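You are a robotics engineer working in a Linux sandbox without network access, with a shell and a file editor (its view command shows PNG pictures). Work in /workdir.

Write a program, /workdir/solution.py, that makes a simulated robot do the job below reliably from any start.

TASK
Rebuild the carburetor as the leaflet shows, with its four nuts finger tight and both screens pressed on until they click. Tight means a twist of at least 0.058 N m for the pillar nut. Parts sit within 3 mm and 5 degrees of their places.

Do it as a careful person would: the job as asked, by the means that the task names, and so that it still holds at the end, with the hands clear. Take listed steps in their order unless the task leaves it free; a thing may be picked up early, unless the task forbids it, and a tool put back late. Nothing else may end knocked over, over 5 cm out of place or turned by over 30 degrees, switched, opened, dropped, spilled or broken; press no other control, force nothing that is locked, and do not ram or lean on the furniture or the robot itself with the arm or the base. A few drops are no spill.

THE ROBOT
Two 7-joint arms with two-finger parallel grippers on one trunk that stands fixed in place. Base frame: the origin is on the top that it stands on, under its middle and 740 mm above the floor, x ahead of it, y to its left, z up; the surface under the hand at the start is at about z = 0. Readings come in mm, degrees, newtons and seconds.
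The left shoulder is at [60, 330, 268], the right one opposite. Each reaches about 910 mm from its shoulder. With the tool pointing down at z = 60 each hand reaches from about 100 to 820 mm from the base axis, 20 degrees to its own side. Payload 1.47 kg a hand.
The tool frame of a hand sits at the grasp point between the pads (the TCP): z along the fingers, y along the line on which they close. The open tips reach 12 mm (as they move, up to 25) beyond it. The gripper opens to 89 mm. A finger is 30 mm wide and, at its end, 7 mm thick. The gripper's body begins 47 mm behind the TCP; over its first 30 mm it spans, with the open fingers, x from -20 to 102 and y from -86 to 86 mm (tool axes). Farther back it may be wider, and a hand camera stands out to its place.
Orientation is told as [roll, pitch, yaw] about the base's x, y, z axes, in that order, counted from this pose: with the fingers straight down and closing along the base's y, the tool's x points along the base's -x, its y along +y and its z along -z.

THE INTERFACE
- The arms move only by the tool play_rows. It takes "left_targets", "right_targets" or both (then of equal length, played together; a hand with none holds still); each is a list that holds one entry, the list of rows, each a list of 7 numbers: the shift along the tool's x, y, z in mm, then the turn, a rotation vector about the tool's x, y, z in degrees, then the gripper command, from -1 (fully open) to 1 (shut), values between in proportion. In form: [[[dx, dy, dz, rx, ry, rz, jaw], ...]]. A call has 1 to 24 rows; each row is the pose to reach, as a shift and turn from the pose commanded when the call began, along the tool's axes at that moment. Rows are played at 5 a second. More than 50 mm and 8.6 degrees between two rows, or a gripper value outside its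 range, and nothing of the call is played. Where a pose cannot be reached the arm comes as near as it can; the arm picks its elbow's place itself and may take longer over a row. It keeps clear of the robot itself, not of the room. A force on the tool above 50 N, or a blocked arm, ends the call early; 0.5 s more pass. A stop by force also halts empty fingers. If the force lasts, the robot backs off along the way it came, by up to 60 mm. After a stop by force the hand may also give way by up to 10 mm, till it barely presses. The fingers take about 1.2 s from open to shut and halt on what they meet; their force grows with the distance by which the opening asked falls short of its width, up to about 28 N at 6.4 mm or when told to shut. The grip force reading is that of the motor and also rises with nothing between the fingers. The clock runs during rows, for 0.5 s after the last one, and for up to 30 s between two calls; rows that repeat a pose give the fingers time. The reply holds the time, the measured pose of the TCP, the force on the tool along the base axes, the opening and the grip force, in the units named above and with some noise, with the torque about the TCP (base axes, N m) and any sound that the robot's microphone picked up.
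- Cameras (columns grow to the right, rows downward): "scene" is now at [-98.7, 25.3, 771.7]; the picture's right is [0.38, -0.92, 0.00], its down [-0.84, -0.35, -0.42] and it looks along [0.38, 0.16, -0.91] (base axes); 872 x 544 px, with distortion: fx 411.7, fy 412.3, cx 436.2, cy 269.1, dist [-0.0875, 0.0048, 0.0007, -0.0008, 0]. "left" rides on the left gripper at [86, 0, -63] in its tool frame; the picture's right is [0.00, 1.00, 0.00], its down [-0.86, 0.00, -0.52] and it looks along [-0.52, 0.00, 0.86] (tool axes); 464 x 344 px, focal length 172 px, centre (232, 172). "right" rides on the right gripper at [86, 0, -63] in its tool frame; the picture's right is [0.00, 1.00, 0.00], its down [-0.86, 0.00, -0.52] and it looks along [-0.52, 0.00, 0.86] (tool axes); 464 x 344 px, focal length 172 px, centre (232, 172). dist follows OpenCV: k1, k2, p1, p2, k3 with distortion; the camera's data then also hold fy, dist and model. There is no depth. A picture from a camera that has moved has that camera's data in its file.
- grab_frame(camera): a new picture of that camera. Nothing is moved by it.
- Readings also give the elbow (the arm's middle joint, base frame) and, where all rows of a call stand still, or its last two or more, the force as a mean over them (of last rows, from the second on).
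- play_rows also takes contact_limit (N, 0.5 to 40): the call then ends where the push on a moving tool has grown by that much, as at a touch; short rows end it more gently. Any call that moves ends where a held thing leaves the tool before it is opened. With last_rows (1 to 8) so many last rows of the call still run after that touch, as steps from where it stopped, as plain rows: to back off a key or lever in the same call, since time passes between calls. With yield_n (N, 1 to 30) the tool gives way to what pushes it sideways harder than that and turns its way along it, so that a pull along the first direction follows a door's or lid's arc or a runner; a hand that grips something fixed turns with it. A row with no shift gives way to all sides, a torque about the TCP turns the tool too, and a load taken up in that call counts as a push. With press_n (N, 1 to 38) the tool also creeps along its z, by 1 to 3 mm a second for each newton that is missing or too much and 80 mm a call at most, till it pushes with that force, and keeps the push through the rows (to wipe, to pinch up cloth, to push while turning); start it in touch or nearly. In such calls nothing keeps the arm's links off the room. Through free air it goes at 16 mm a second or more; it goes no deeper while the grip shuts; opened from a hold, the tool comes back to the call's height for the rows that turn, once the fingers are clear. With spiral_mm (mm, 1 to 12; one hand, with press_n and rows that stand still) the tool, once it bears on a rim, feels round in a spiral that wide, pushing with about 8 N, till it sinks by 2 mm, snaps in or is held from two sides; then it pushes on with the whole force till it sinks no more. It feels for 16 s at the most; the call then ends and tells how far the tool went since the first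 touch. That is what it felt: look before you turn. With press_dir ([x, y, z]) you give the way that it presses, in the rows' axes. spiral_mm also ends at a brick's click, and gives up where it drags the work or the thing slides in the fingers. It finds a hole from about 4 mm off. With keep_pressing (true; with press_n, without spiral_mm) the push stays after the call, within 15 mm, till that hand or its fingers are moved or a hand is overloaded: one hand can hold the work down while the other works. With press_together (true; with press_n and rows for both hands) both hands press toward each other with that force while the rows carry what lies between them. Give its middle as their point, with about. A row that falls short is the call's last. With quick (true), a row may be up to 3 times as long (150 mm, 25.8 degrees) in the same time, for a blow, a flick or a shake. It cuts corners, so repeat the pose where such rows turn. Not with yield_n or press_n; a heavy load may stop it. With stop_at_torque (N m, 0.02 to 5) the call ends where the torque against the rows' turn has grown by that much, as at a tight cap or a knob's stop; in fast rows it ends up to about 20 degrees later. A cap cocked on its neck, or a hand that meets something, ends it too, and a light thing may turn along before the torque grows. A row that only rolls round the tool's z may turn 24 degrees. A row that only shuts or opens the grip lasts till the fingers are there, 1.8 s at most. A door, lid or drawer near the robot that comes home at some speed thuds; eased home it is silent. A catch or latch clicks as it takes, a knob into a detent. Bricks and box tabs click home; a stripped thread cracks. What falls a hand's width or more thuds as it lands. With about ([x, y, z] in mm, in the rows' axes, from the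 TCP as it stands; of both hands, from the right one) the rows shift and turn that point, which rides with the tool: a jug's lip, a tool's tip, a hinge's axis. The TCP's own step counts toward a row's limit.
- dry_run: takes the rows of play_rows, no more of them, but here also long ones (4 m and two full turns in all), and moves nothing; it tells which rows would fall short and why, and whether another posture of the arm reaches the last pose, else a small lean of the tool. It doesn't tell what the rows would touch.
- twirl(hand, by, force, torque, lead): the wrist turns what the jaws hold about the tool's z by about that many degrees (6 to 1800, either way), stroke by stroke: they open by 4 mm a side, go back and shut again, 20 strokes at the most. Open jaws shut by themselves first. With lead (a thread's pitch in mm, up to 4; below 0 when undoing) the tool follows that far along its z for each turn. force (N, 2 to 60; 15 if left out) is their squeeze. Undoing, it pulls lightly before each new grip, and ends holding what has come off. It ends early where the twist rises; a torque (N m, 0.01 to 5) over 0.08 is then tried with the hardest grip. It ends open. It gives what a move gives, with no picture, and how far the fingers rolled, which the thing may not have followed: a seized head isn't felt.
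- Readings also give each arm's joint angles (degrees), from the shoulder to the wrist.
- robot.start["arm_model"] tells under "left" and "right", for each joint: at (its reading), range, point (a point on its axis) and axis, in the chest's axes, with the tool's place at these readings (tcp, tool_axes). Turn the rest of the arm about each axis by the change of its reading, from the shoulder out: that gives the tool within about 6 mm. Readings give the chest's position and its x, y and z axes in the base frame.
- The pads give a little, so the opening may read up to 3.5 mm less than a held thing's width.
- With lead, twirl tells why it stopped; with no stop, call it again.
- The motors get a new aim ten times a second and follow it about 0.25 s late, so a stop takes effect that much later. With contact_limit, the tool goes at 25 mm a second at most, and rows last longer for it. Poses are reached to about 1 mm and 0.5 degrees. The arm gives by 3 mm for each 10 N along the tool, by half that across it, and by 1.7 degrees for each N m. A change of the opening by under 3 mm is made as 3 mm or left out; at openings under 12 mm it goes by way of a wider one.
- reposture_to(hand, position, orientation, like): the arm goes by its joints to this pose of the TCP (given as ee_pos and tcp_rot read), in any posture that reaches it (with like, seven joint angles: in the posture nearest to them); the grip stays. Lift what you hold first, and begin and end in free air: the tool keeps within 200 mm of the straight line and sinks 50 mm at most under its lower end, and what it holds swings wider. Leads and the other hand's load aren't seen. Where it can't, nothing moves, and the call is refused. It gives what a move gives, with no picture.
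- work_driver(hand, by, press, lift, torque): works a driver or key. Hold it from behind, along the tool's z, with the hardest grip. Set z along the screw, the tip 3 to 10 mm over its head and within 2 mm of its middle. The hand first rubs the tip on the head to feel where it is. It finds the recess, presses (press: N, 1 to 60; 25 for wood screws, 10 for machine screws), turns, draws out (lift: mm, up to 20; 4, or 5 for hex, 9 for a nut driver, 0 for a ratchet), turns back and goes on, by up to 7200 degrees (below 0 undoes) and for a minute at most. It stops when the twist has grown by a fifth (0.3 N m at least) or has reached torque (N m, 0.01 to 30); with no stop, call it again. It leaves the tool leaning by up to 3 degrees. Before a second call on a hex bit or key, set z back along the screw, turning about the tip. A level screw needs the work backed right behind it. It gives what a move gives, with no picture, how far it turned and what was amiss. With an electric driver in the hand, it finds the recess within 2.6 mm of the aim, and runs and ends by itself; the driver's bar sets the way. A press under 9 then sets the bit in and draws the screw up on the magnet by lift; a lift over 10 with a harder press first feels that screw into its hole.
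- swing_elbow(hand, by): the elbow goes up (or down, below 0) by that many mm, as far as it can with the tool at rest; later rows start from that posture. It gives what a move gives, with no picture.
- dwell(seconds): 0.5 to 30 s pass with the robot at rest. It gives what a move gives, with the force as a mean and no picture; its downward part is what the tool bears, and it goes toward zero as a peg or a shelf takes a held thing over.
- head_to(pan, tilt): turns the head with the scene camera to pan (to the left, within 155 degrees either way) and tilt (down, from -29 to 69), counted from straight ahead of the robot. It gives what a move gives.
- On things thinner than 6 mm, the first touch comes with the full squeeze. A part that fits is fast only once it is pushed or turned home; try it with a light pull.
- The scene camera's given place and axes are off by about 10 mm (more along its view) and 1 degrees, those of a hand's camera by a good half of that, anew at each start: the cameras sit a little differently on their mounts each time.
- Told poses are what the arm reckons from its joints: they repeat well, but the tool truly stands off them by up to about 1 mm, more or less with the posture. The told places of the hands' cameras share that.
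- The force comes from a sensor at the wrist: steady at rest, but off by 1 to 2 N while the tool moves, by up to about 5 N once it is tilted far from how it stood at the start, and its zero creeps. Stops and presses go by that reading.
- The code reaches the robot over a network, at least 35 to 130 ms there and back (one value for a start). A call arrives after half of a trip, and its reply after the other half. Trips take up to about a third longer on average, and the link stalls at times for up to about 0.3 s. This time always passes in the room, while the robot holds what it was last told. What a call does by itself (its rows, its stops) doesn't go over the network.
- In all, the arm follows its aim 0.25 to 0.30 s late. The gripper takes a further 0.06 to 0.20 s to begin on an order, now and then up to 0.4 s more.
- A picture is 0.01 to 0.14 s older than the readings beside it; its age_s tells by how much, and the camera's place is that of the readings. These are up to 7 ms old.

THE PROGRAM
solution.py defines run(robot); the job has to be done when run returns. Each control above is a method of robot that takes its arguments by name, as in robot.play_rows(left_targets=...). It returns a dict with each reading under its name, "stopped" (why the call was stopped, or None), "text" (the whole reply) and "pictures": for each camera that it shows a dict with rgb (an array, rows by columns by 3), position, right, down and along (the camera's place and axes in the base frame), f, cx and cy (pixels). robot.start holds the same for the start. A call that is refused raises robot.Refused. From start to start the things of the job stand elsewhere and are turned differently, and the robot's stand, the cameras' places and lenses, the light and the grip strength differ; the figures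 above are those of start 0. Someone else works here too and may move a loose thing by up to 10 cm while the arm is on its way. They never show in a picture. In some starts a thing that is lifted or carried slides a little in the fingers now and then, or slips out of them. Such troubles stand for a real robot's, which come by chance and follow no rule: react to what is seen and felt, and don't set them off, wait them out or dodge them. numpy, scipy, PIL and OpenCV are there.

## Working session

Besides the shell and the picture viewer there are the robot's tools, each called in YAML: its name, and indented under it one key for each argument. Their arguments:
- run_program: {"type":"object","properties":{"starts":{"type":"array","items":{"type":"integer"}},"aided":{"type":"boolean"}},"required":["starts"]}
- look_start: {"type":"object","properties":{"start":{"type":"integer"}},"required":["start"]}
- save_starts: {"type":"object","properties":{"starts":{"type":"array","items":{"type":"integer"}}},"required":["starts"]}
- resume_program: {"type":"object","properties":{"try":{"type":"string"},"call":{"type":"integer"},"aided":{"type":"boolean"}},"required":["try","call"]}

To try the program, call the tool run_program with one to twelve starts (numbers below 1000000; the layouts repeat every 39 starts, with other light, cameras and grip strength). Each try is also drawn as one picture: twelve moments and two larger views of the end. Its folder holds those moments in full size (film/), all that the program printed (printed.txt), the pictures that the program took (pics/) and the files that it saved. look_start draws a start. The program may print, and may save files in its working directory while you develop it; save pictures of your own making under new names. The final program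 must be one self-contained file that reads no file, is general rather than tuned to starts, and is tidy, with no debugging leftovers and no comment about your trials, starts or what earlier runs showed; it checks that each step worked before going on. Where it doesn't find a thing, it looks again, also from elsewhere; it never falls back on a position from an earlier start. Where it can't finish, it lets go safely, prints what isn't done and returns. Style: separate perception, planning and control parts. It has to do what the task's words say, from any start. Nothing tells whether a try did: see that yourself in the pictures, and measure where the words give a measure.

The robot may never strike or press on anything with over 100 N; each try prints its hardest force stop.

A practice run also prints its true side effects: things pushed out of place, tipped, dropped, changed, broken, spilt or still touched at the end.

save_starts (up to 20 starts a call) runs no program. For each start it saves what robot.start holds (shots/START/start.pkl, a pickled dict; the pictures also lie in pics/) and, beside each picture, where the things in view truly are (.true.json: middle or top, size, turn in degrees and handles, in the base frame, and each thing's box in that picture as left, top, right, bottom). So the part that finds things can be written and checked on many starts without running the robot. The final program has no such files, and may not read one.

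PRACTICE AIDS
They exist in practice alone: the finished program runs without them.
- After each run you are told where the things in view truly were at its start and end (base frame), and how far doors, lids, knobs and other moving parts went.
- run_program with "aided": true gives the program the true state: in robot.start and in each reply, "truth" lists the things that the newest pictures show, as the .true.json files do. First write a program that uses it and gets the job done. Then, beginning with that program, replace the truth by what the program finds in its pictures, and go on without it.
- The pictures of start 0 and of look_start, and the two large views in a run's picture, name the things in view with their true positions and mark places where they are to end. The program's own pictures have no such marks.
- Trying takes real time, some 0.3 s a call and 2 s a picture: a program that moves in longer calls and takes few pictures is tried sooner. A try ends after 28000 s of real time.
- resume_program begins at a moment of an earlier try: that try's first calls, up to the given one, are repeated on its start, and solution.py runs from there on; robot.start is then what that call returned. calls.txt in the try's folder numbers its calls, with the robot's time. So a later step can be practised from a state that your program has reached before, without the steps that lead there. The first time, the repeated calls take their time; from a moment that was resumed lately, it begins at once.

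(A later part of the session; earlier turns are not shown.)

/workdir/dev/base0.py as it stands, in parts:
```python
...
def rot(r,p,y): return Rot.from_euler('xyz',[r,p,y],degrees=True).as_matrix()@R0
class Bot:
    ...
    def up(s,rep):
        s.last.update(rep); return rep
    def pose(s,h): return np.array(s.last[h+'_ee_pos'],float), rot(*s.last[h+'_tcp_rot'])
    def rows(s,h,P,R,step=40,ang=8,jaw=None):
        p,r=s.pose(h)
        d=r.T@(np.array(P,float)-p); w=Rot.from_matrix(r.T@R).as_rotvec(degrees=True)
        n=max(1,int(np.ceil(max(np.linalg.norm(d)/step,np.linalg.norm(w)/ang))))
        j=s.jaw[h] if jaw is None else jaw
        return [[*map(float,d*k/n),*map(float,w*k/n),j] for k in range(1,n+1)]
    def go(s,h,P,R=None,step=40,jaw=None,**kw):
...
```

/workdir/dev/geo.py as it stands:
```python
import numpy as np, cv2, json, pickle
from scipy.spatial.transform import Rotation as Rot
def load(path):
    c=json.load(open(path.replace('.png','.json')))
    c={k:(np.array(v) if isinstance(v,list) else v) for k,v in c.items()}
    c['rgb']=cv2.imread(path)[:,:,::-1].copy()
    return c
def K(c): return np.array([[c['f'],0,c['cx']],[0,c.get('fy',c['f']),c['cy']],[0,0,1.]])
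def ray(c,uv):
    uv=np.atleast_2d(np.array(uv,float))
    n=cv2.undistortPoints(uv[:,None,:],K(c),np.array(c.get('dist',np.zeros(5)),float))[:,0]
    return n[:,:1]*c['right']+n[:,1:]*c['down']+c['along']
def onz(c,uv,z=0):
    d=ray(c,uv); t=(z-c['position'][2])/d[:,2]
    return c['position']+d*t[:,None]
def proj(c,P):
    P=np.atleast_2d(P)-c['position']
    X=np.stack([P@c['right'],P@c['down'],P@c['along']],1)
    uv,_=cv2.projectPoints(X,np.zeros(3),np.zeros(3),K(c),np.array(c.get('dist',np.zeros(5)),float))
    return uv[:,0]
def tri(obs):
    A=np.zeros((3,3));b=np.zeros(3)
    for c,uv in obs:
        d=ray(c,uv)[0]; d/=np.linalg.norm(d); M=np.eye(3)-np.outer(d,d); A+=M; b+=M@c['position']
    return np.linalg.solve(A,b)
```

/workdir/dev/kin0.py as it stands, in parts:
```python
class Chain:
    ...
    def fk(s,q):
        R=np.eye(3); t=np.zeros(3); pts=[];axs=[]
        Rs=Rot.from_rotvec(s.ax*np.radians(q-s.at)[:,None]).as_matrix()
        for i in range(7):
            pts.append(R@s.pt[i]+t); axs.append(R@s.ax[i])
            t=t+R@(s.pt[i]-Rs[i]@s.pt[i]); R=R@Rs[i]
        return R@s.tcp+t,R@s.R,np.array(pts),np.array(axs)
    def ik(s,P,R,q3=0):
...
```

View /tmp/m.png

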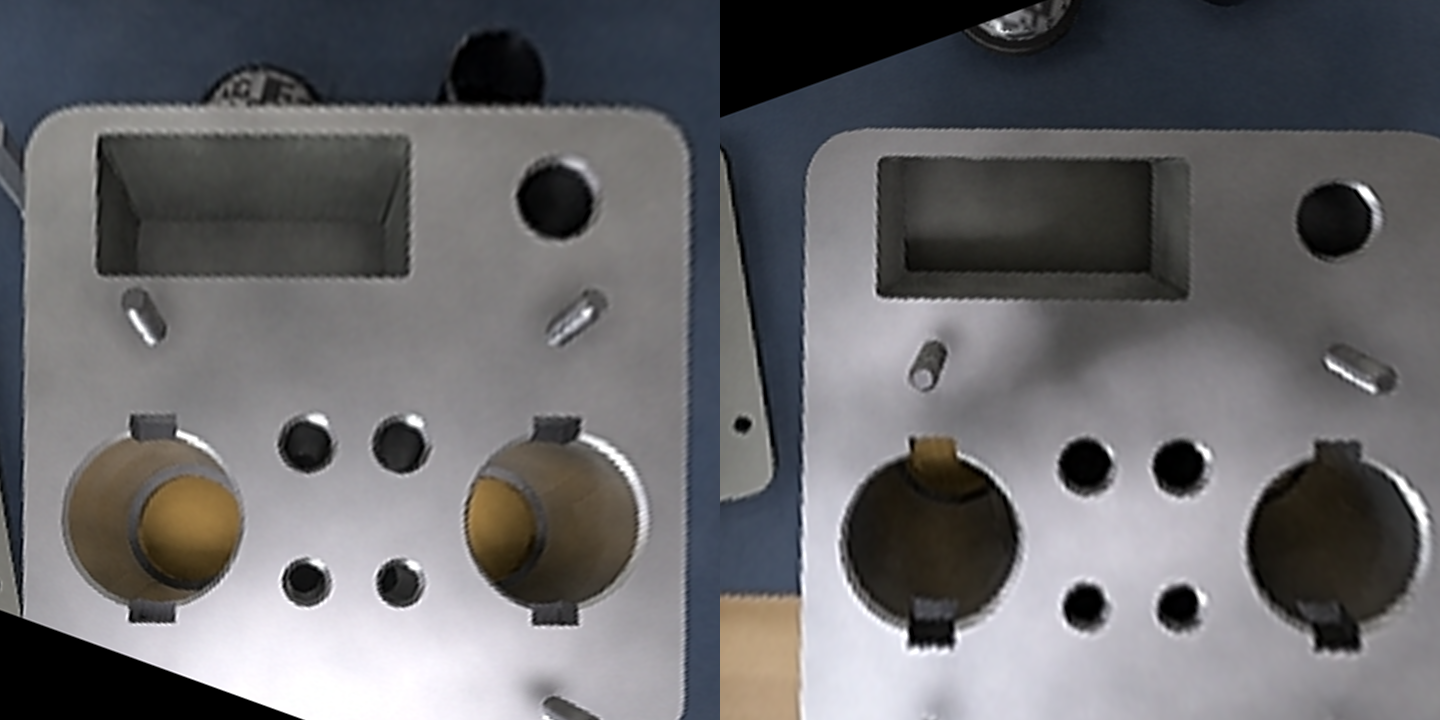

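```bash
cd /workdir/dev; cat > /tmp/a.py <<'E'
from geo import *
np.set_printoptions(precision=2,suppress=True)
L=pickle.load(open('../runs/005_start0/log.pkl','rb'))
M=np.array([[0,1,0],[-.8567,0,-.5158],[-.5158,0,.8567]]).T
for i,(tag,h,(p,R),c) in enumerate(L):
    Rc=np.array([c['right'],c['down'],c['along']]).T; Rt=Rc@M.T
    if i%2==0: print(i,h,p.round(0),c['position']-p-Rt@[86,0,-63],Rot.from_matrix(Rt@R.T).as_rotvec(degrees=True))
for s in range(0,20,2):
    d=pickle.load(open(f'../shots/{s}/start.pkl','rb'))
    print(s,[d['pictures'][h]['position']-d[h+'_ee_pos']-[-86,0,63] for h in ('left','right')], [np.array(d['arm_model'][h]['tcp'])+d['chest position']-d[h+'_ee_pos'] for h in ('left','right')])
E
python3 - < /tmp/a.py
```

```text
0 right [328.  68. 200.] [-0.47  0.5   0.33] [-0.15 -0.   -0.03]
2 right [273. 107. 200.] [-0.32  0.55  0.38] [-0.07  0.17 -0.02]
4 right [295.  45. 201.] [-0.36  0.47  0.7 ] [-0.13  0.14  0.05]
6 right [327.  68. 199.] [-0.32  0.45  0.49] [-0.12  0.03 -0.02]
8 right [135. 146.  80.] [-0.12  0.24  0.37] [0.04 0.07 0.04]
10 right [118. 132.  45.] [-0.14  0.28  0.6 ] [-0.03  0.2   0.04]
12 right [404.  27.  55.] [-0.29  0.58  0.3 ] [-0.03  0.21 -0.  ]
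14 right [ 382. -120.   76.] [-0.14  0.08  0.43] [0.02 0.14 0.05]
16 right [ 308. -222.   44.] [-0.25  0.42  0.66] [-0.12 -0.04 -0.  ]
18 right [ 258. -221.   46.] [-0.17  0.54  0.83] [-0.05  0.15  0.01]
20 right [245. -75.  46.] [-0.13  0.34  0.53] [ 0.03  0.09 -0.04]
22 right [ 145. -236.  117.] [-0.34  0.56  0.68] [-0.07  0.18 -0.02]
24 right [ 102. -154.   45.] [-0.3   0.46  0.58] [-0.06  0.19 -0.04]
26 right [ 108. -101.   50.] [-0.08  0.57  1.11] [-0.09  0.17  0.05]
28 right [268. 267.  76.] [-0.35  0.89  0.45] [-0.2   0.05  0.01]
30 right [391. 170.  71.] [-0.05  0.64  0.62] [-0.14  0.07  0.02]
32 left [330.  81. 200.] [ 0.04 -1.37  0.93] [-0.1  -0.02  0.01]
34 left [273. 107. 201.] [ 0.32 -1.14  1.07] [0.02 0.15 0.01]
36 left [295.  45. 200.] [-0.03 -1.14  1.33] [-0.12  0.07  0.  ]
38 left [434. 452.  60.] [ 0.06 -0.93  1.38] [-0.12  0.12  0.02]
0 [array([ 0.2, -1.1,  0.8]), array([-0.3,  0.5,  0.4])] [array([-0.2,  0. , -0.2]), array([-0.1, -0.1,  0. ])]
2 [array([-0.8, -1.2,  0.9]), array([-0.2,  0.8,  0.4])] [array([-0.1, -0.4, -0.2]), array([ 0. , -0.1,  0. ])]
4 [array([0.2, 0.8, 0.9]), array([-0.3, -0.6,  0.3])] [array([0. , 0. , 0.2]), array([ 0.1, -0.2,  0. ])]
6 [array([ 0.5, -0.6,  0.8]), array([-0.7,  0.6,  0.2])] [array([ 0.1, -0.1, -0.1]), array([ 0.1,  0.1, -0.1])]
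8 [array([-0.5, -0.9,  1. ]), array([0.1, 0.5, 0.5])] [array([ 0.2,  0.2, -0.2]), array([ 0.2,  0.1, -0.1])]
10 [array([-0.5,  0.6,  0.7]), array([-0.4, -0.2,  0.2])] [array([ 0. , -0.2,  0.2]), array([-0.2, -0.4,  0. ])]
12 [array([-0.5,  0.9,  1.2]), array([ 0.2, -0.4,  0.2])] [array([0. , 0. , 0.3]), array([-0. ,  0. ,  0.1])]
14 [array([ 1.2, -0.3,  0.8]), array([-0.8,  0.2,  0.8])] [array([0.3, 0.1, 0. ]), array([-0.1, -0.1,  0. ])]
16 [array([ 0. , -1.1,  1. ]), array([-0.3,  0.5,  0.6])] [array([0. , 0. , 0.1]), array([-0.2, -0.1,  0.2])]
18 [array([ 1.7,  0. , -3.7]), array([0.3, 0.2, 0. ])] [array([-0.1,  0.1, -0.4]), array([-0.1, -0.2, -0.3])]
```

```bash
cd /workdir/dev; cat > /tmp/a.py <<'E'
from geo import *
from scipy.optimize import least_squares
from scipy.ndimage import map_coordinates
np.set_printoptions(precision=2,suppress=True,linewidth=160)
L=pickle.load(open('../runs/005_start0/log.pkl','rb'))
M=np.array([[0,1,0],[-.8567,0,-.5158],[-.5158,0,.8567]]).T
names=dict(by=44.,br=18.8,ex=17.,ey=10.4,er=5.4,ix=-13.6,iy=10.4,ir=4.6,px=70.4,py=-44.4,pr=8.2,c0=53.6,c1=84.5,c2=-12.3,c3=56.3,ox=91,oy=73.,ob=-51.,ch=1.0)
K_=list(names)
def model(g):
    g=dict(zip(K_,g)); P=[];T=[];S=[]
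    def circ(x,y,r,z,n,skip=0):
        a=np.arange(n)*2*np.pi/n
        if skip: a=a[np.abs(np.sin(a))>skip]
        P.append(np.c_[x+r*np.cos(a),y+r*np.sin(a),0*a+z]);T.append(np.c_[-np.sin(a),np.cos(a),0*a]);S.append(np.ones(len(a)))
    def seg(a,b,n,s):
        a=np.array([*a,0]);b=np.array([*b,0]);t=np.linspace(0,1,n)[:,None]
        P.append(a+(b-a)*t);T.append(np.tile((b-a)/np.linalg.norm(b-a),(n,1)));S.append(np.full(n,s))
    for s in (1,-1):
        circ(0,s*g['by'],g['br'],-g['ch'],48,.35);circ(g['ex'],s*g['ey'],g['er'],-g['ch'],20);circ(g['ix'],s*g['iy'],g['ir'],-g['ch'],20)
    circ(g['px'],g['py'],g['pr'],-g['ch'],24)
    a,b,c,d=g['c0'],g['c1'],g['c2'],g['c3']
    seg((a+3,c),(b-3,c),10,1);seg((b,c+3),(b,d-3),20,1);seg((b-3,d),(a+3,d),10,1);seg((a,d-3),(a,c+3),20,1)
    x,y,o=g['ox'],g['oy'],g['ob']
    seg((x,y-14),(x,-y+14),25,1);seg((x-14,-y),(o+14,-y),25,1);seg((o,-y+14),(o,y-14),25,1);seg((o+14,y),(x-14,y),25,1)
    return np.vstack(P),np.vstack(T),np.concatenate(S)
import sys
for hand,mode in (('right','cam'),('right','tool'),('left','cam'),('left','tool')):
    V=[l for l in L if l[0]=='body' and l[1]==hand]
    def cam(l,x):
        tag,h,(p,R),c=l
        Rc=np.array([c['right'],c['down'],c['along']]).T; pc=c['position']
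        if mode=='tool': pc=p+Rc@M.T@[86,0,-63]
        return pc+Rc@M.T@x[:3],Rc@Rot.from_rotvec(x[3:6],degrees=True).as_matrix()
    def pr(l,x,P):
        pc,Rc=cam(l,x); W=Rot.from_euler('z',x[9],degrees=True).apply(P)+x[6:9]
        X=(W-pc)@Rc; return X[:,:2]/X[:,2:]*172.5+[231.5,171.5]
    x=np.r_[np.zeros(6),256,80,125,0,list(names.values())]
    if hand=='left' or mode=='tool': x[6:]=keep[6:]
    if mode=='tool': x[:6]=keep[:6]
    for it,Lr in enumerate([14,14,10,8,6,4,3,2,2,1.5,1.5]):
        P,T,S=model(x[10:]); obs=[]
        for l in V:
            g=cv2.GaussianBlur(np.log(l[3]['rgb'].astype(np.float32).mean(2)+25),(0,0),.6 if Lr<5 else 1.2)
            if Lr<5: g=cv2.GaussianBlur(l[3]['rgb'].astype(np.float32).mean(2)/100,(0,0),.6)
            u=pr(l,x,P); t=pr(l,x,P+T*.1)-u; t/=np.linalg.norm(t,axis=1)[:,None]; n=np.c_[-t[:,1],t[:,0]]
            o=np.arange(-Lr,Lr+.01,.25); q=u[:,None]+n[:,None]*o[:,None]
            f=lambda d:map_coordinates(g,[(q+n[:,None]*d)[...,1],(q+n[:,None]*d)[...,0]],order=3 if Lr<3 else 1,mode='nearest')
            G=f(.5)-f(-.5); k=(G*np.exp(-(o/Lr)**2/2)).argmax(1) if Lr>2 else G.argmax(1)
            st=G[np.arange(len(k)),k]; ok=(st>.03)&(k>0)&(k<len(o)-1)&(u[:,0]>3)&(u[:,0]<460)&(u[:,1]>3)&(u[:,1]<340)&((u[:,1]<215)|(np.abs(u[:,0]-232)<65))
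            obs.append((ok,n[ok],q[np.arange(len(k)),k][ok]))
        free=it>4 and hand=='right'
        def res(y):
            P,_,_=model(y[10:])
            r=[((pr(l,y,P[ok])-q)*n).sum(1) for l,(ok,n,q) in zip(V,obs)]
            return np.concatenate(r+[y[:3]/10,y[3:6],(y[10:]-x[10:])*(.01 if free else 100)])
        s=least_squares(res,x,loss='soft_l1' if it<3 else 'cauchy',f_scale=max(.3,Lr/5),max_nfev=15); x=s.x
    r=s.fun[:-25]; print(hand,mode,x[:10],len(r),np.median(np.abs(r)),np.mean(np.minimum(r*r,1))**.5)
    if hand=='right': print({k:round(float(v),2) for k,v in zip(K_,x[10:])})
    keep=x
    if mode=='cam':
        ims=[]
        for l in V[:2]:
            im=cv2.resize(l[3]['rgb'],None,fx=2,fy=2)
            for u in pr(l,x,model(x[10:])[0]): cv2.circle(im,tuple(((u+.5)*2*8-4).astype(int)),6,(255,0,0),-1,cv2.LINE_AA,3)
            ims.append(im[:520])
        cv2.imwrite(f'/tmp/m_{hand}.png',np.hstack(ims)[:,:,::-1])
E
time python3 - < /tmp/a.py
```

```text
right cam [ -3.59  -7.9    9.68   0.5    0.24  -0.5  254.25  75.3  118.22   0.23] 2425 0.24511777289076722 0.3859678879514425
{'by': 44.33, 'br': 19.62, 'ex': 16.54, 'ey': 10.69, 'er': 6.02, 'ix': -14.15, 'iy': 10.54, 'ir': 5.33, 'px': 71.99, 'py': -44.46, 'pr': 8.54, 'c0': 54.42, 'c1': 86.28, 'c2': -11.96, 'c3': 58.01, 'ox': 92.52, 'oy': 74.26, 'ob': -52.18, 'ch': 0.45}
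right tool [ -3.69  -7.96   9.52   0.52   0.17  -0.19 254.58  75.02 118.06  -0.09] 2422 0.2444049612347431 0.3935908022967982
{'by': 44.77, 'br': 19.49, 'ex': 16.59, 'ey': 10.59, 'er': 5.97, 'ix': -14.52, 'iy': 10.54, 'ir': 5.01, 'px': 72.15, 'py': -44.68, 'pr': 8.5, 'c0': 54.45, 'c1': 86.26, 'c2': -11.95, 'c3': 57.87, 'ox': 92.51, 'oy': 74.13, 'ob': -52.03, 'ch': 1.02}
left cam [  1.5   -3.39  -2.63   0.06  -0.62  -0.07 254.94  73.43 122.83  -0.03] 1588 0.249472783096385 0.3972489301065241
left tool [  1.85  -2.87  15.91   0.03  -0.84   0.05 254.85  74.81 103.23  -0.21] 1582 0.24959118511799328 0.380633531976812
real	0m10.847s
user	0m20.859s
sys	0m0.099s
```

View /tmp/m_right.png

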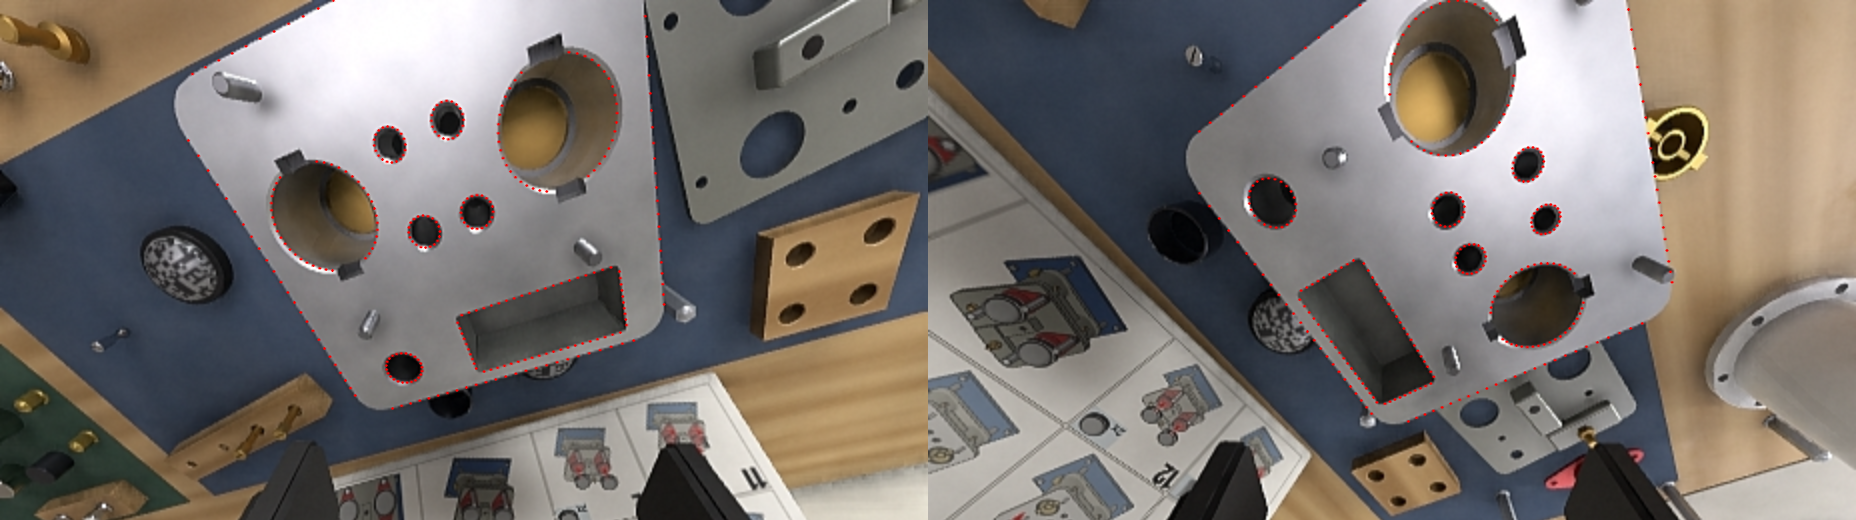

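```bash
cd /workdir/dev; cat base0.py kin0.py > ../solution.py; cat >> ../solution.py <<'E'
def run(robot):
    np.set_printoptions(precision=1,suppress=True,linewidth=150)
    b=Bot(robot); log=[]
    C={h:Chain(robot.start['arm_model'][h],np.array(robot.start['chest position'])) for h in ('left','right')}
    def rp(h,P,rpy,like=True):
        q=C[h].ik(np.array(P,float),rot(*rpy))
        try:
            rep=b.up(robot.reposture_to(hand=h,position=list(map(float,P)),orientation=list(map(float,rpy)),**({'like':list(map(float,q))} if q is not None and like else {})))
            return True
        except robot.Refused as e: print('refused',h,P,rpy,e)
    def shot(h,tag):
        b.up(robot.dwell(seconds=0.5))
        rep=b.up(robot.grab_frame(camera=h)); log.append((tag,h,b.pose(h),rep['pictures'][h],b.pose('right'),b.last['right_finger_gap']))
        return rep
    def jaw(h,j):
        b.jaw[h]=j; return b.up(robot.play_rows(**{h+'_targets':[[[0,0,0,0,0,0,j]]]}))
    def touch(h,P,z,tag):
        b.go(h,[P[0],P[1],z],rot(0,0,0))
        rep=b.up(robot.play_rows(**{h+'_targets':[[[0,0,k*1.,0,0,0,b.jaw[h]] for k in range(1,25)]]},contact_limit=3))
        r2=b.up(robot.dwell(seconds=0.5))
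        print(tag,rep['stopped'],rep[h+'_ee_pos'],rep[h+'_ft_force'],r2[h+'_ee_pos'],r2[h+'_ft_force'],r2[h+'_finger_gap'])
        b.go(h,[P[0],P[1],z])
    rp('left',[300,600,350],[0,0,0])
    for h in ('right','left'):
        for yaw in ((-40,50,140,230) if h=='right' else (30,120,210)):
            X=rot(0,0,yaw)[:,0]; Y=rot(0,0,yaw)[:,1]; c=np.array([275,75,0.])
            rp(h,c-X*40+[0,0,220],[0,0,yaw])
            for xt,yt,z,pit in ((40,0,175,0),(-10,50,200,0),(40,-60,240,0)) + (((0,0,200,-30),(80,0,200,25)) if yaw in(-40,140,120) else ()):
                b.go(h,c-X*xt+Y*yt+[0,0,z],rot(0,pit,yaw)); rep=shot(h,'body')
        rp(h,[300,75,220],[0,0,-20 if h=='right' else 20])
        b.go(h,[295,75,200],rot(0,0,0))
        jaw(h,1); touch(h,[295,75],160,'top shut')
        b.go(h,[295,75,220])
        P=[330,-130] if h=='right' else [330,470]
        b.go(h,[*P,220])
        touch(h,P,42,'table shut')
        for j in (0.5,0,-.5,-1) if h=='right' else ():
            jaw(h,j); touch(h,P,36,f'table {j}')
        b.go(h,[*P,220]); jaw(h,-1)
        if h=='right': print(rep.keys()); rp('right',[300,-500,350],[0,0,0])
    rp('left',[400,60,450],[0,0,0])
    for rpy in ([0,-90,90],[90,0,0]):
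        if rp('right',[350,100,300],rpy,False):
            for j in (-1,0,0.8): jaw('right',j); shot('left','grip')
    pickle.dump(log,open('log.pkl','wb'))
E
```

```text
(no output)
```

run_program:
  starts: [0]

```text
start 0: the program ran to its end; ended at 212 s after 161 calls; force stops 0; side effects: none; picture: runs/006_start0/film.png
truly, at the start (base frame, mm): choke tube middle [87.0, 16.0, 13.0], turned 43.0 degrees; choke tube middle [426.0, 14.0, 13.0], turned 94.0 degrees; booster venturi middle [97.0, -218.0, 12.0], turned -141.0 degrees; booster venturi middle [138.0, 116.0, 12.0], turned -144.0 degrees; emulsion tube middle [391.0, -120.0, 28.0], turned -79.0 degrees; emulsion tube middle [400.0, -165.0, 28.0], turned -70.0 degrees; idle jet middle [348.0, -47.0, 14.0], turned 28.0 degrees; idle jet middle [283.0, -221.0, 14.0], turned -119.0 degrees; fuel float middle [168.0, -233.0, 17.0], turned 99.0 degrees; pump spring middle [127.0, -155.0, 10.0], turned -80.0 degrees; pump plunger middle [132.0, -102.0, 18.0], turned 76.0 degrees; carburetor cover middle [267.0, 281.0, 17.0], turned 10.0 degrees; air trumpet middle [240.0, 405.0, 18.0], turned -90.0 degrees; air trumpet middle [434.0, 477.0, 18.0], turned -162.0 degrees; pillar nut middle [173.0, 478.0, 25.0], turned -115.0 degrees; pillar nut middle [391.0, 195.0, 25.0], turned -154.0 degrees
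truly, at the end (base frame, mm): choke tube middle [87.0, 16.0, 13.0], turned 43.0 degrees; choke tube middle [426.0, 14.0, 13.0], turned 94.0 degrees; booster venturi middle [97.0, -218.0, 12.0], turned -141.0 degrees; booster venturi middle [138.0, 116.0, 12.0], turned -144.0 degrees; emulsion tube middle [391.0, -120.0, 28.0], turned -79.0 degrees; emulsion tube middle [400.0, -165.0, 28.0], turned -70.0 degrees; idle jet middle [348.0, -47.0, 14.0], turned 28.0 degrees; idle jet middle [283.0, -221.0, 14.0], turned -119.0 degrees; fuel float middle [168.0, -233.0, 17.0], turned 99.0 degrees; pump spring middle [127.0, -155.0, 10.0], turned -80.0 degrees; pump plunger middle [132.0, -102.0, 18.0], turned 76.0 degrees; carburetor cover middle [267.0, 281.0, 17.0], turned 10.0 degrees; air trumpet middle [240.0, 405.0, 18.0], turned -90.0 degrees; air trumpet middle [434.0, 477.0, 18.0], turned -162.0 degrees; pillar nut middle [173.0, 478.0, 25.0], turned -115.0 degrees; pillar nut middle [391.0, 195.0, 25.0], turned -154.0 degrees
top shut stopped in row 20 (right hand): the force on the tool changed by as much as was asked; the commanded pose now lies on the row's line, as far along as the tool got [294.8, 74.6, 142.6] [-0.1, -0.2, 0.8] [294.8, 74.6, 142.6] [-0.2, -0.2, 0.2] 0.0
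table shut stopped in row 20 (right hand): the force on the tool changed by as much as was asked; the commanded pose now lies on the row's line, as far along as the tool got [329.2, -130.2, 24.5] [0.1, -0.2, 0.3] [329.1, -130.2, 24.5] [0.0, -0.2, 0.4] 0.0
table 0.5 stopped in row 13 (right hand): the force on the tool changed by as much as was asked; the commanded pose now lies on the row's line, as far along as the tool got [329.6, -130.2, 25.3] [0.3, -0.5, 0.5] [329.6, -130.2, 25.3] [0.2, -0.4, 0.4] 22.1
table 0 stopped in row 14 (right hand): the force on the tool changed by as much as was asked; the commanded pose now lies on the row's line, as far along as the tool got [329.9, -130.2, 24.1] [0.2, -0.2, 0.1] [329.9, -130.2, 24.1] [0.0, -0.2, 0.1] 44.0
table -0.5 stopped in row 20 (right hand): the force on the tool changed by as much as was asked; the commanded pose now lies on the row's line, as far along as the tool got [330.4, -129.0, 19.7] [0.1, -0.3, 0.9] [330.4, -129.0, 19.7] [0.1, -0.4, 1.0] 67.2
table -1 None [329.6, -129.6, 12.7] [0.1, -0.1, 0.1] [329.6, -129.7, 12.7] [0.1, -0.2, 0.1] 88.8
dict_keys(['stopped', 'text', 'taken', 'pictures'])
top shut stopped in row 20 (left hand): the force on the tool changed by as much as was asked; the commanded pose now lies on the row's line, as far along as the tool got [295.2, 75.2, 142.5] [0.2, 0.3, 0.7] [295.2, 75.2, 142.5] [0.2, 0.2, 0.6] 0.0
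table shut stopped in row 19 (left hand): the force on the tool changed by as much as was asked; the commanded pose now lies on the row's line, as far along as the tool got [330.5, 470.7, 24.5] [0.1, -0.1, 0.5] [330.5, 470.7, 24.5] [0.0, 0.0, 0.4] 0.0
```

```bash
cd /workdir/dev
python3 - <<'E'
import re
s=open('/tmp/a.py').read()
s=s.replace("L=pickle.load(open('../runs/005_start0/log.pkl','rb'))","L=[l[:4] for l in pickle.load(open('../runs/006_start0/log.pkl','rb'))]")
s=s.replace("ch=1.0)","ch=1.0,f=172.5,cx=231.5,cy=171.5,k1=0.)")
s=s.replace("return X[:,:2]/X[:,2:]*172.5+[231.5,171.5]","n=X[:,:2]/X[:,2:]; return n*(1+x[-1]/100*(n*n).sum(1)[:,None])*x[-4]+x[-3:-1]")
s=s.replace("256,80,125,0,","254.5,75,118,0,").replace("    if mode=='tool': x[:6]=keep[:6]","    x[:6]=[-3.6,-7.9,9.7,.5,.2,-.3] if hand=='right' else [1.6,-3,1.5,0,-.7,0]")
s=s.replace("[14,14,10,8,6,4,3,2,2,1.5,1.5]","[6,4,3,3,2,2,2,1.5,1.5]").replace("free=it>4 and hand=='right'","free=it>1").replace("s.fun[:-25]","s.fun[:-29]").replace("    if hand=='right': print({","    print({")
s=s.replace("    keep=x","    keep=x; print([round(float(np.mean(np.minimum(a*a,1))**.5),2) for a in np.split(r,np.cumsum([o[0].sum() for o in obs])[:-1])])")
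open('/tmp/b.py','w').write(s)
E
time python3 - < /tmp/b.py
python3 - <<'E'
from geo import *
L=[l for l in pickle.load(open('../runs/006_start0/log.pkl','rb')) if l[0]=='grip']
ims=[]
for i,(tag,h,_,c,(p,R),gap) in enumerate(L):
    Rc=np.array([c['right'],c['down'],c['along']]).T; M=np.array([[0,1,0],[-.8567,0,-.5158],[-.5158,0,.8567]]).T
    c['position']=c['position']+Rc@M.T@[1.6,-3,1.5]; Rc=Rc@Rot.from_rotvec([0,-.7,0],degrees=True).as_matrix(); c['right'],c['down'],c['along']=Rc.T
    s=2; U,V=np.meshgrid(np.arange(-130,130,1/s),np.arange(-220,40,1/s))
    top=abs(R[2,0])>.9
    P=p+V[...,None]*R[:,2]+U[...,None]*(R[:,1] if top else R[:,0])
    uv=proj(c,P.reshape(-1,3)).reshape(*U.shape,2).astype(np.float32)
    im=cv2.remap(c['rgb'],uv[...,0],uv[...,1],cv2.INTER_CUBIC)
    for k in range(-200,41,20): im[(k+220)*s-1 if k<40 else -1,::4]=(255,0,0) if k else (0,255,0)
    for k in range(-120,121,20): im[::4,(k+130)*s]=(255,0,0) if k else (0,255,0)
    cv2.putText(im,str(gap),(5,20),0,.6,(255,255,0),2); ims.append(im)
cv2.imwrite('/tmp/m.png',np.vstack([np.hstack(ims[i:i+3]) for i in range(0,len(ims),3)])[:,:,::-1])
E
```

```text
right cam [ -3.73  -7.86  10.01   0.49   0.12  -0.32 254.44  75.51 118.29  -0.  ] 4995 0.24323464253928764 0.41299637867859834
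{'by': 44.93, 'br': 19.34, 'ex': 16.5, 'ey': 10.49, 'er': 5.86, 'ix': -14.63, 'iy': 10.61, 'ir': 4.96, 'px': 71.88, 'py': -44.69, 'pr': 8.52, 'c0': 54.27, 'c1': 86.03, 'c2': -11.95, 'c3': 57.8, 'ox': 92.24, 'oy': 74.08, 'ob': -52.13, 'ch': 1.06, 'f': 172.54, 'cx': 231.27, 'cy': 171.45, 'k1': -0.08}
[0.42, 0.42, 0.44, 0.47, 0.41, 0.35, 0.44, 0.38, 0.48, 0.42, 0.41, 0.45, 0.36, 0.39, 0.34, 0.4]
right tool [ -3.79  -7.56   9.45   0.48   0.08  -0.26 254.77  75.09 118.12  -0.07] 4997 0.24306457528285672 0.406907374144087
{'by': 44.87, 'br': 19.31, 'ex': 16.42, 'ey': 10.55, 'er': 5.89, 'ix': -14.67, 'iy': 10.59, 'ir': 4.94, 'px': 71.83, 'py': -44.67, 'pr': 8.45, 'c0': 54.22, 'c1': 85.96, 'c2': -11.93, 'c3': 57.8, 'ox': 92.14, 'oy': 74.04, 'ob': -52.11, 'ch': 1.05, 'f': 172.62, 'cx': 231.44, 'cy': 171.77, 'k1': -0.06}
[0.38, 0.42, 0.36, 0.45, 0.4, 0.31, 0.48, 0.45, 0.48, 0.42, 0.41, 0.43, 0.37, 0.4, 0.35, 0.37]
left cam [  1.91  -3.41   1.11  -0.18  -0.75  -0.07 254.79  73.55 119.33  -0.06] 3464 0.25107842184302565 0.4021582049921565
{'by': 44.73, 'br': 19.13, 'ex': 16.95, 'ey': 10.57, 'er': 5.47, 'ix': -14.16, 'iy': 10.53, 'ir': 4.4, 'px': 72.08, 'py': -44.63, 'pr': 8.26, 'c0': 54.8, 'c1': 86.11, 'c2': -11.78, 'c3': 57.37, 'ox': 92.73, 'oy': 74.28, 'ob': -51.91, 'ch': 0.69, 'f': 172.57, 'cx': 231.13, 'cy': 171.79, 'k1': -0.33}
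[0.42, 0.41, 0.4, 0.48, 0.39, 0.27, 0.5, 0.35, 0.46, 0.37, 0.36]
left tool [  1.76  -3.57   0.67  -0.17  -0.7   -0.07 254.76  74.81 118.31  -0.05] 3481 0.24965957933861424 0.40816927031521144
{'by': 44.82, 'br': 19.17, 'ex': 16.93, 'ey': 10.54, 'er': 5.47, 'ix': -14.2, 'iy': 10.56, 'ir': 4.43, 'px': 72.1, 'py': -44.53, 'pr': 8.17, 'c0': 54.78, 'c1': 86.04, 'c2': -11.72, 'c3': 57.35, 'ox': 92.66, 'oy': 74.31, 'ob': -51.93, 'ch': 0.77, 'f': 172.72, 'cx': 231.11, 'cy': 172.17, 'k1': -0.27}
[0.4, 0.41, 0.39, 0.49, 0.39, 0.26, 0.53, 0.36, 0.5, 0.36, 0.37]
real	0m16.483s
user	0m28.798s
sys	0m0.150s
```

View /tmp/m.png

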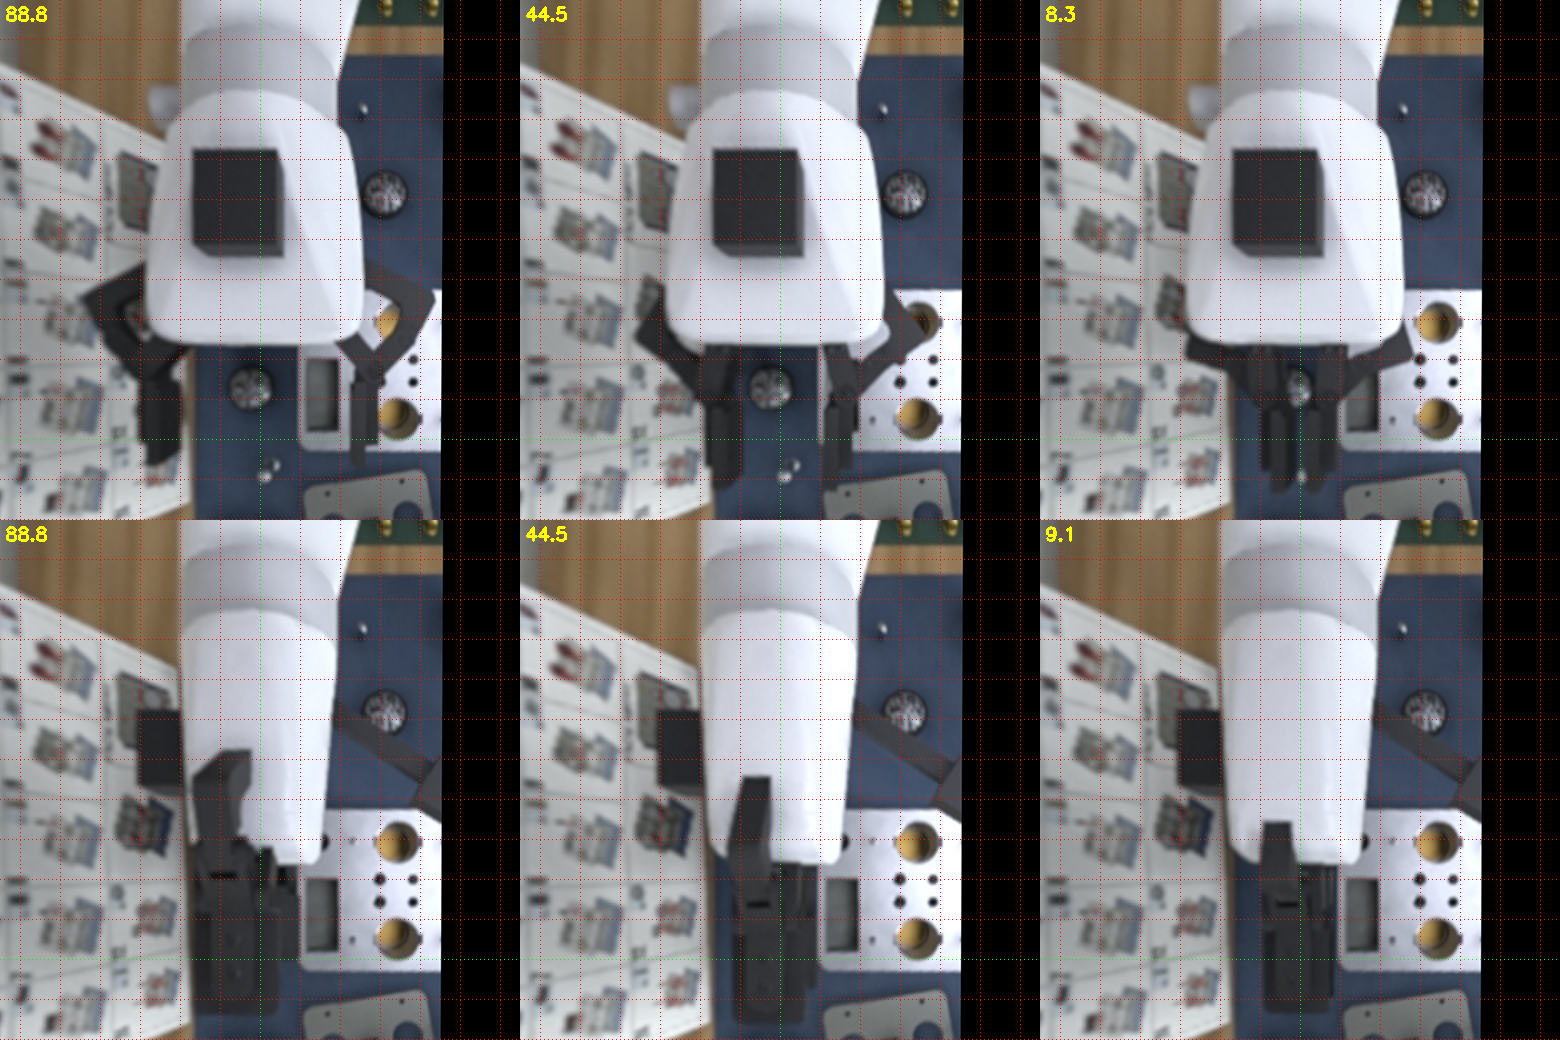

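```bash
cd /workdir/dev
cat > ik.py <<'E'
def rz(a):
    c, s, o = np.cos(a), np.sin(a), np.zeros_like(a)
    return np.stack([c, -s, o, s, c, o, o, o, o + 1], -1).reshape(*np.shape(a), 3, 3)
def ry(a):
    c, s, o = np.cos(a), np.sin(a), np.zeros_like(a)
    return np.stack([c, o, s, o, o + 1, o, -s, o, c], -1).reshape(*np.shape(a), 3, 3)
def unit(v): return v/np.linalg.norm(v,axis=-1,keepdims=True)
def wrap(a): return (a+180)%360-180
def postures(c,P,R,step=3):
    tcp,R00,pts,axs=c.fk(np.zeros(7)); sg=np.sign(axs.sum(1))
    S=pts[0]; v1=pts[3]-S; v2=pts[4]-pts[3]; v3=tcp-pts[4]
    q7=np.radians(np.arange(-171,172,step)*1.)
    G=R@R00.T@rz(-sg[6]*q7); w=P-G@v3-S; d=np.linalg.norm(w,axis=1)
    l1,l2=np.linalg.norm(v1),np.linalg.norm(v2)
    with np.errstate(invalid='ignore'):
        q4=np.arccos((d*d-l1*l1-l2*l2)/(2*l1*l2))+np.arctan2(v1[0],v1[2])-np.arctan2(v2[0],v2[2])
        wf=unit(v1@ry(q4)+v2); w=unit(w); a6=G[:,:,1]
        k=(w*a6).sum(1); e1=unit(w-k[:,None]*a6); e2=np.cross(a6,e1); cs=wf[:,2]/np.sqrt(1-k*k); out=[]
        for s in (1,-1):
            a5=cs[:,None]*e1+s*np.sqrt(1-cs*cs)[:,None]*e2
            y=unit(np.cross(a5,w))*np.sign(wf[:,:1]); F=np.stack([np.cross(y,a5),y,a5],-1)
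            U=F@ry(-q4); H=F.transpose(0,2,1)@G
            q5=np.arctan2(-H[:,0,1],H[:,1,1]); q6=np.arctan2(-H[:,2,0],H[:,2,2])
            for t in (1,-1):
                q=np.c_[np.arctan2(t*U[:,1,2],t*U[:,0,2]),t*np.arccos(U[:,2,2]),np.arctan2(t*U[:,2,1],-t*U[:,2,0]),q4,q5,q6,sg[6]*q7]
                out.append(np.c_[np.degrees(q)*sg,S+U@v1,S+w*d[:,None]])
    out=np.vstack(out)
    return out[((out[:,:7]>c.rng[:,0]+2)&(out[:,:7]<c.rng[:,1]-2)).all(1)]
E
cat > /tmp/a.py <<'E'
exec(open('base0.py').read()); exec(open('kin0.py').read()); exec(open('ik.py').read())
d=pickle.load(open('../shots/0/start.pkl','rb'))
np.set_printoptions(precision=0,suppress=True,linewidth=150)
c=Chain(d['arm_model']['left'],np.array(d['chest position']))
for r,z in ((130,45),(130,150),(170,45)):
    P=np.array([60+r,330,z]); o=postures(c,P,rot(0,0,180),6); o=o[(np.abs(o[:,0])<120)&(o[:,9]>330)&(o[:,6]>=0)]
    print(r,z,max(np.abs(c.fk(q[:7])[0]-P).max() for q in o)); print(o[np.argsort(o[:,6])][::2])
E
python3 - < /tmp/a.py
```

```text
130 45 0.06650130917262231
[[  85.   63. -111.  178. -112.  -64.   87.  131.   83.  417.  186.  406.  292.]
 [ -91.  -53.   65.  177. -118.  -54.   93.  110.  111.  464.  194.  406.  292.]
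 [  94.   45. -119.  175. -123.  -47.   99.   94.  138.  493.  202.  405.  292.]
 [ -82.  -39.   58.  174. -128.  -42.  105.   82.  163.  513.  210.  403.  292.]
 [ -78.  -34.   55.  173. -132.  -39.  111.   72.  184.  527.  217.  401.  292.]
 [ 106.   30. -128.  172. -137.  -36.  117.   66.  203.  537.  224.  398.  292.]
 [ -69.  -27.   49.  171. -141.  -33.  123.   60.  220.  544.  231.  394.  292.]
 [ 116.   24. -134.  170. -145.  -32.  129.   56.  235.  550.  238.  389.  292.]
 [ -59.  -22.   43.  170. -150.  -30.  135.   53.  249.  554.  244.  384.  292.]
 [ -47.  -18.   35.  168. -158.  -28.  147.   49.  273.  560.  254.  371.  292.]
 [ -33.  -15.   25.  167. -166.  -27.  159.   47.  295.  563.  261.  357.  292.]]
130 150 0.06416851523232481
[[  79.   80. -135.  169. -135.  -88.   87.  150.   59.  353.  186.  406.  397.]
 [ -95.  -75.   45.  168. -137.  -83.   93.  123.   62.  382.  194.  406.  397.]
 [  90.   69. -136.  167. -139.  -78.   99.   97.   70.  408.  202.  405.  397.]
 [ -85.  -64.   43.  166. -141.  -74.  105.   73.   82.  432.  210.  403.  397.]
 [ -79.  -59.   41.  165. -143.  -71.  111.   51.   97.  453.  217.  401.  397.]
 [ 106.   55. -141.  164. -146.  -67.  117.   31.  114.  471.  224.  398.  397.]
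 [ -68.  -51.   37.  164. -149.  -64.  123.   14.  133.  486.  231.  394.  397.]
 [ 118.   47. -145.  163. -152.  -62.  129.   -1.  153.  499.  238.  389.  397.]
 [ -56.  -44.   32.  162. -155.  -60.  135.  -14.  173.  510.  244.  384.  397.]
 [ -42.  -39.   25.  161. -161.  -56.  147.  -33.  215.  526.  254.  371.  397.]
 [ -28.  -35.   17.  160. -168.  -54.  159.  -45.  257.  537.  261.  357.  397.]]
170 45 0.07733319746830603
[[  78.   77. -100.  171. -102.  -78.   87.  168.   64.  345.  226.  406.  292.]
 [ -98.  -59.   76.  170. -110.  -62.   93.  145.   96.  432.  234.  406.  292.]
 [  85.   48. -107.  169. -116.  -52.   99.  128.  129.  477.  242.  405.  292.]
 [ -92.  -40.   71.  167. -122.  -45.  105.  116.  158.  504.  250.  403.  292.]
 [  91.   34. -111.  166. -127.  -40.  111.  107.  182.  522.  257.  401.  292.]
 [ -86.  -29.   68.  165. -132.  -37.  117.  101.  203.  534.  264.  398.  292.]
 [  96.   25. -114.  164. -137.  -34.  123.   96.  221.  542.  271.  394.  292.]
 [ -81.  -21.   65.  163. -142.  -32.  129.   93.  237.  549.  278.  389.  292.]
 [ -77.  -18.   63.  162. -146.  -31.  135.   90.  251.  553.  284.  384.  292.]
 [ 106.   16. -119.  161. -151.  -29.  141.   89.  264.  557.  289.  378.  292.]
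 [ -69.  -13.   59.  161. -156.  -28.  147.   87.  276.  559.  294.  371.  292.]
 [ 116.   11. -125.  160. -160.  -28.  153.   86.  287.  561.  298.  365.  292.]
 [ -56.   -9.   49.  160. -165.  -27.  159.   86.  297.  562.  301.  357.  292.]]
```

```bash
cd /workdir/dev; cat base0.py kin0.py ik.py > ../solution.py; cat >> ../solution.py <<'E'
def run(robot):
    np.set_printoptions(precision=0,suppress=True,linewidth=150)
    b=Bot(robot); log=[]
    C={h:Chain(robot.start['arm_model'][h],np.array(robot.start['chest position'])) for h in ('left','right')}
    def rp(h,P,rpy,q=None):
        if q is None: q=C[h].ik(np.array(P,float),rot(*rpy))
        try:
            t0=b.last['t']
            rep=b.up(robot.reposture_to(hand=h,position=list(map(float,P)),orientation=list(map(float,rpy)),like=list(map(float,q))))
            print('rp',P,rpy,q,np.array(rep[h+'_joint angles']),round(rep['t']-t0,1),rep['stopped'])
            return True
        except robot.Refused as e: print('refused',h,P,rpy,q,e)
    def dry(h,P,yaw):
        t=robot.dry_run(**{h+'_targets':[b.rows(h,P,rot(0,0,yaw),1000,1000)]})['text']
        return 'OK' if 'every row' in t else 'alt' if 'another posture' in t else '-'
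    def jaw(h,j):
        b.jaw[h]=j; return b.up(robot.play_rows(**{h+'_targets':[[[0,0,0,0,0,0,j]]]}))
    rp('right',[300,-500,350],[0,0,0]); rp('left',[350,330,250],[0,0,180]); jaw('left',.3)
    t=time.time()
    for z in (40,):
        for r in (105,125,150,180,205):
            print(z,r,[dry('left',[60+r,330,z],180+a) for a in (-120,-90,-60,-30,0,30,60,90,120,150)])
    print(time.time()-t)
    for P in ((87,16),(53,94),(111,36)):
        print(P,[dry('left',[*P,40],a) for a in range(0,360,30)])
    # flipped wrist descents in the free area beside the base
    for r,dy in ((130,0),(130,50),(170,0),(170,80)):
        az=-90; P=np.array([60+r*np.cos(np.radians(az)),330+r*np.sin(np.radians(az)),150]); yaw=az+180+dy
        o=postures(C['left'],P,rot(0,0,yaw)); o=o[(np.abs(o[:,4])>120)&(np.abs(o[:,4])<160)&(o[:,1]<0)&(np.abs(o[:,2])<90)]
        if not len(o): print('none'); continue
        q=o[np.argmax(o[:,9])][:7]
        if rp('left',P,[0,0,yaw],q):
            for z in (100,45,100,200):
                rep=b.go('left',[*P[:2],z],rot(0,0,yaw)); print('  ',z,np.array(rep['left_ee_pos']),np.array(rep['left_joint angles']),np.array(rep['left_elbow']))
                if z==45: robot.grab_frame(camera='scene')
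    rep=b.go('left',[250,150,220],rot(0,0,yaw)); print('  ',z,np.array(rep['left_ee_pos']),np.array(rep['left_joint angles']),np.array(rep['left_elbow']))
    rp('left',[350,330,250],[0,0,180])
    for P in ([300,80,220],[450,500,200],[450,500,100],[450,500,220],[300,80,220],[150,80,220],[150,80,80],[150,80,220],[300,80,220]):
        rep=b.go('left',P,rot(0,0,180)); print('  ',np.array(rep['left_ee_pos']),np.array(rep['left_joint angles']),np.array(rep['left_elbow']))
E
```

```text
(no output)
```

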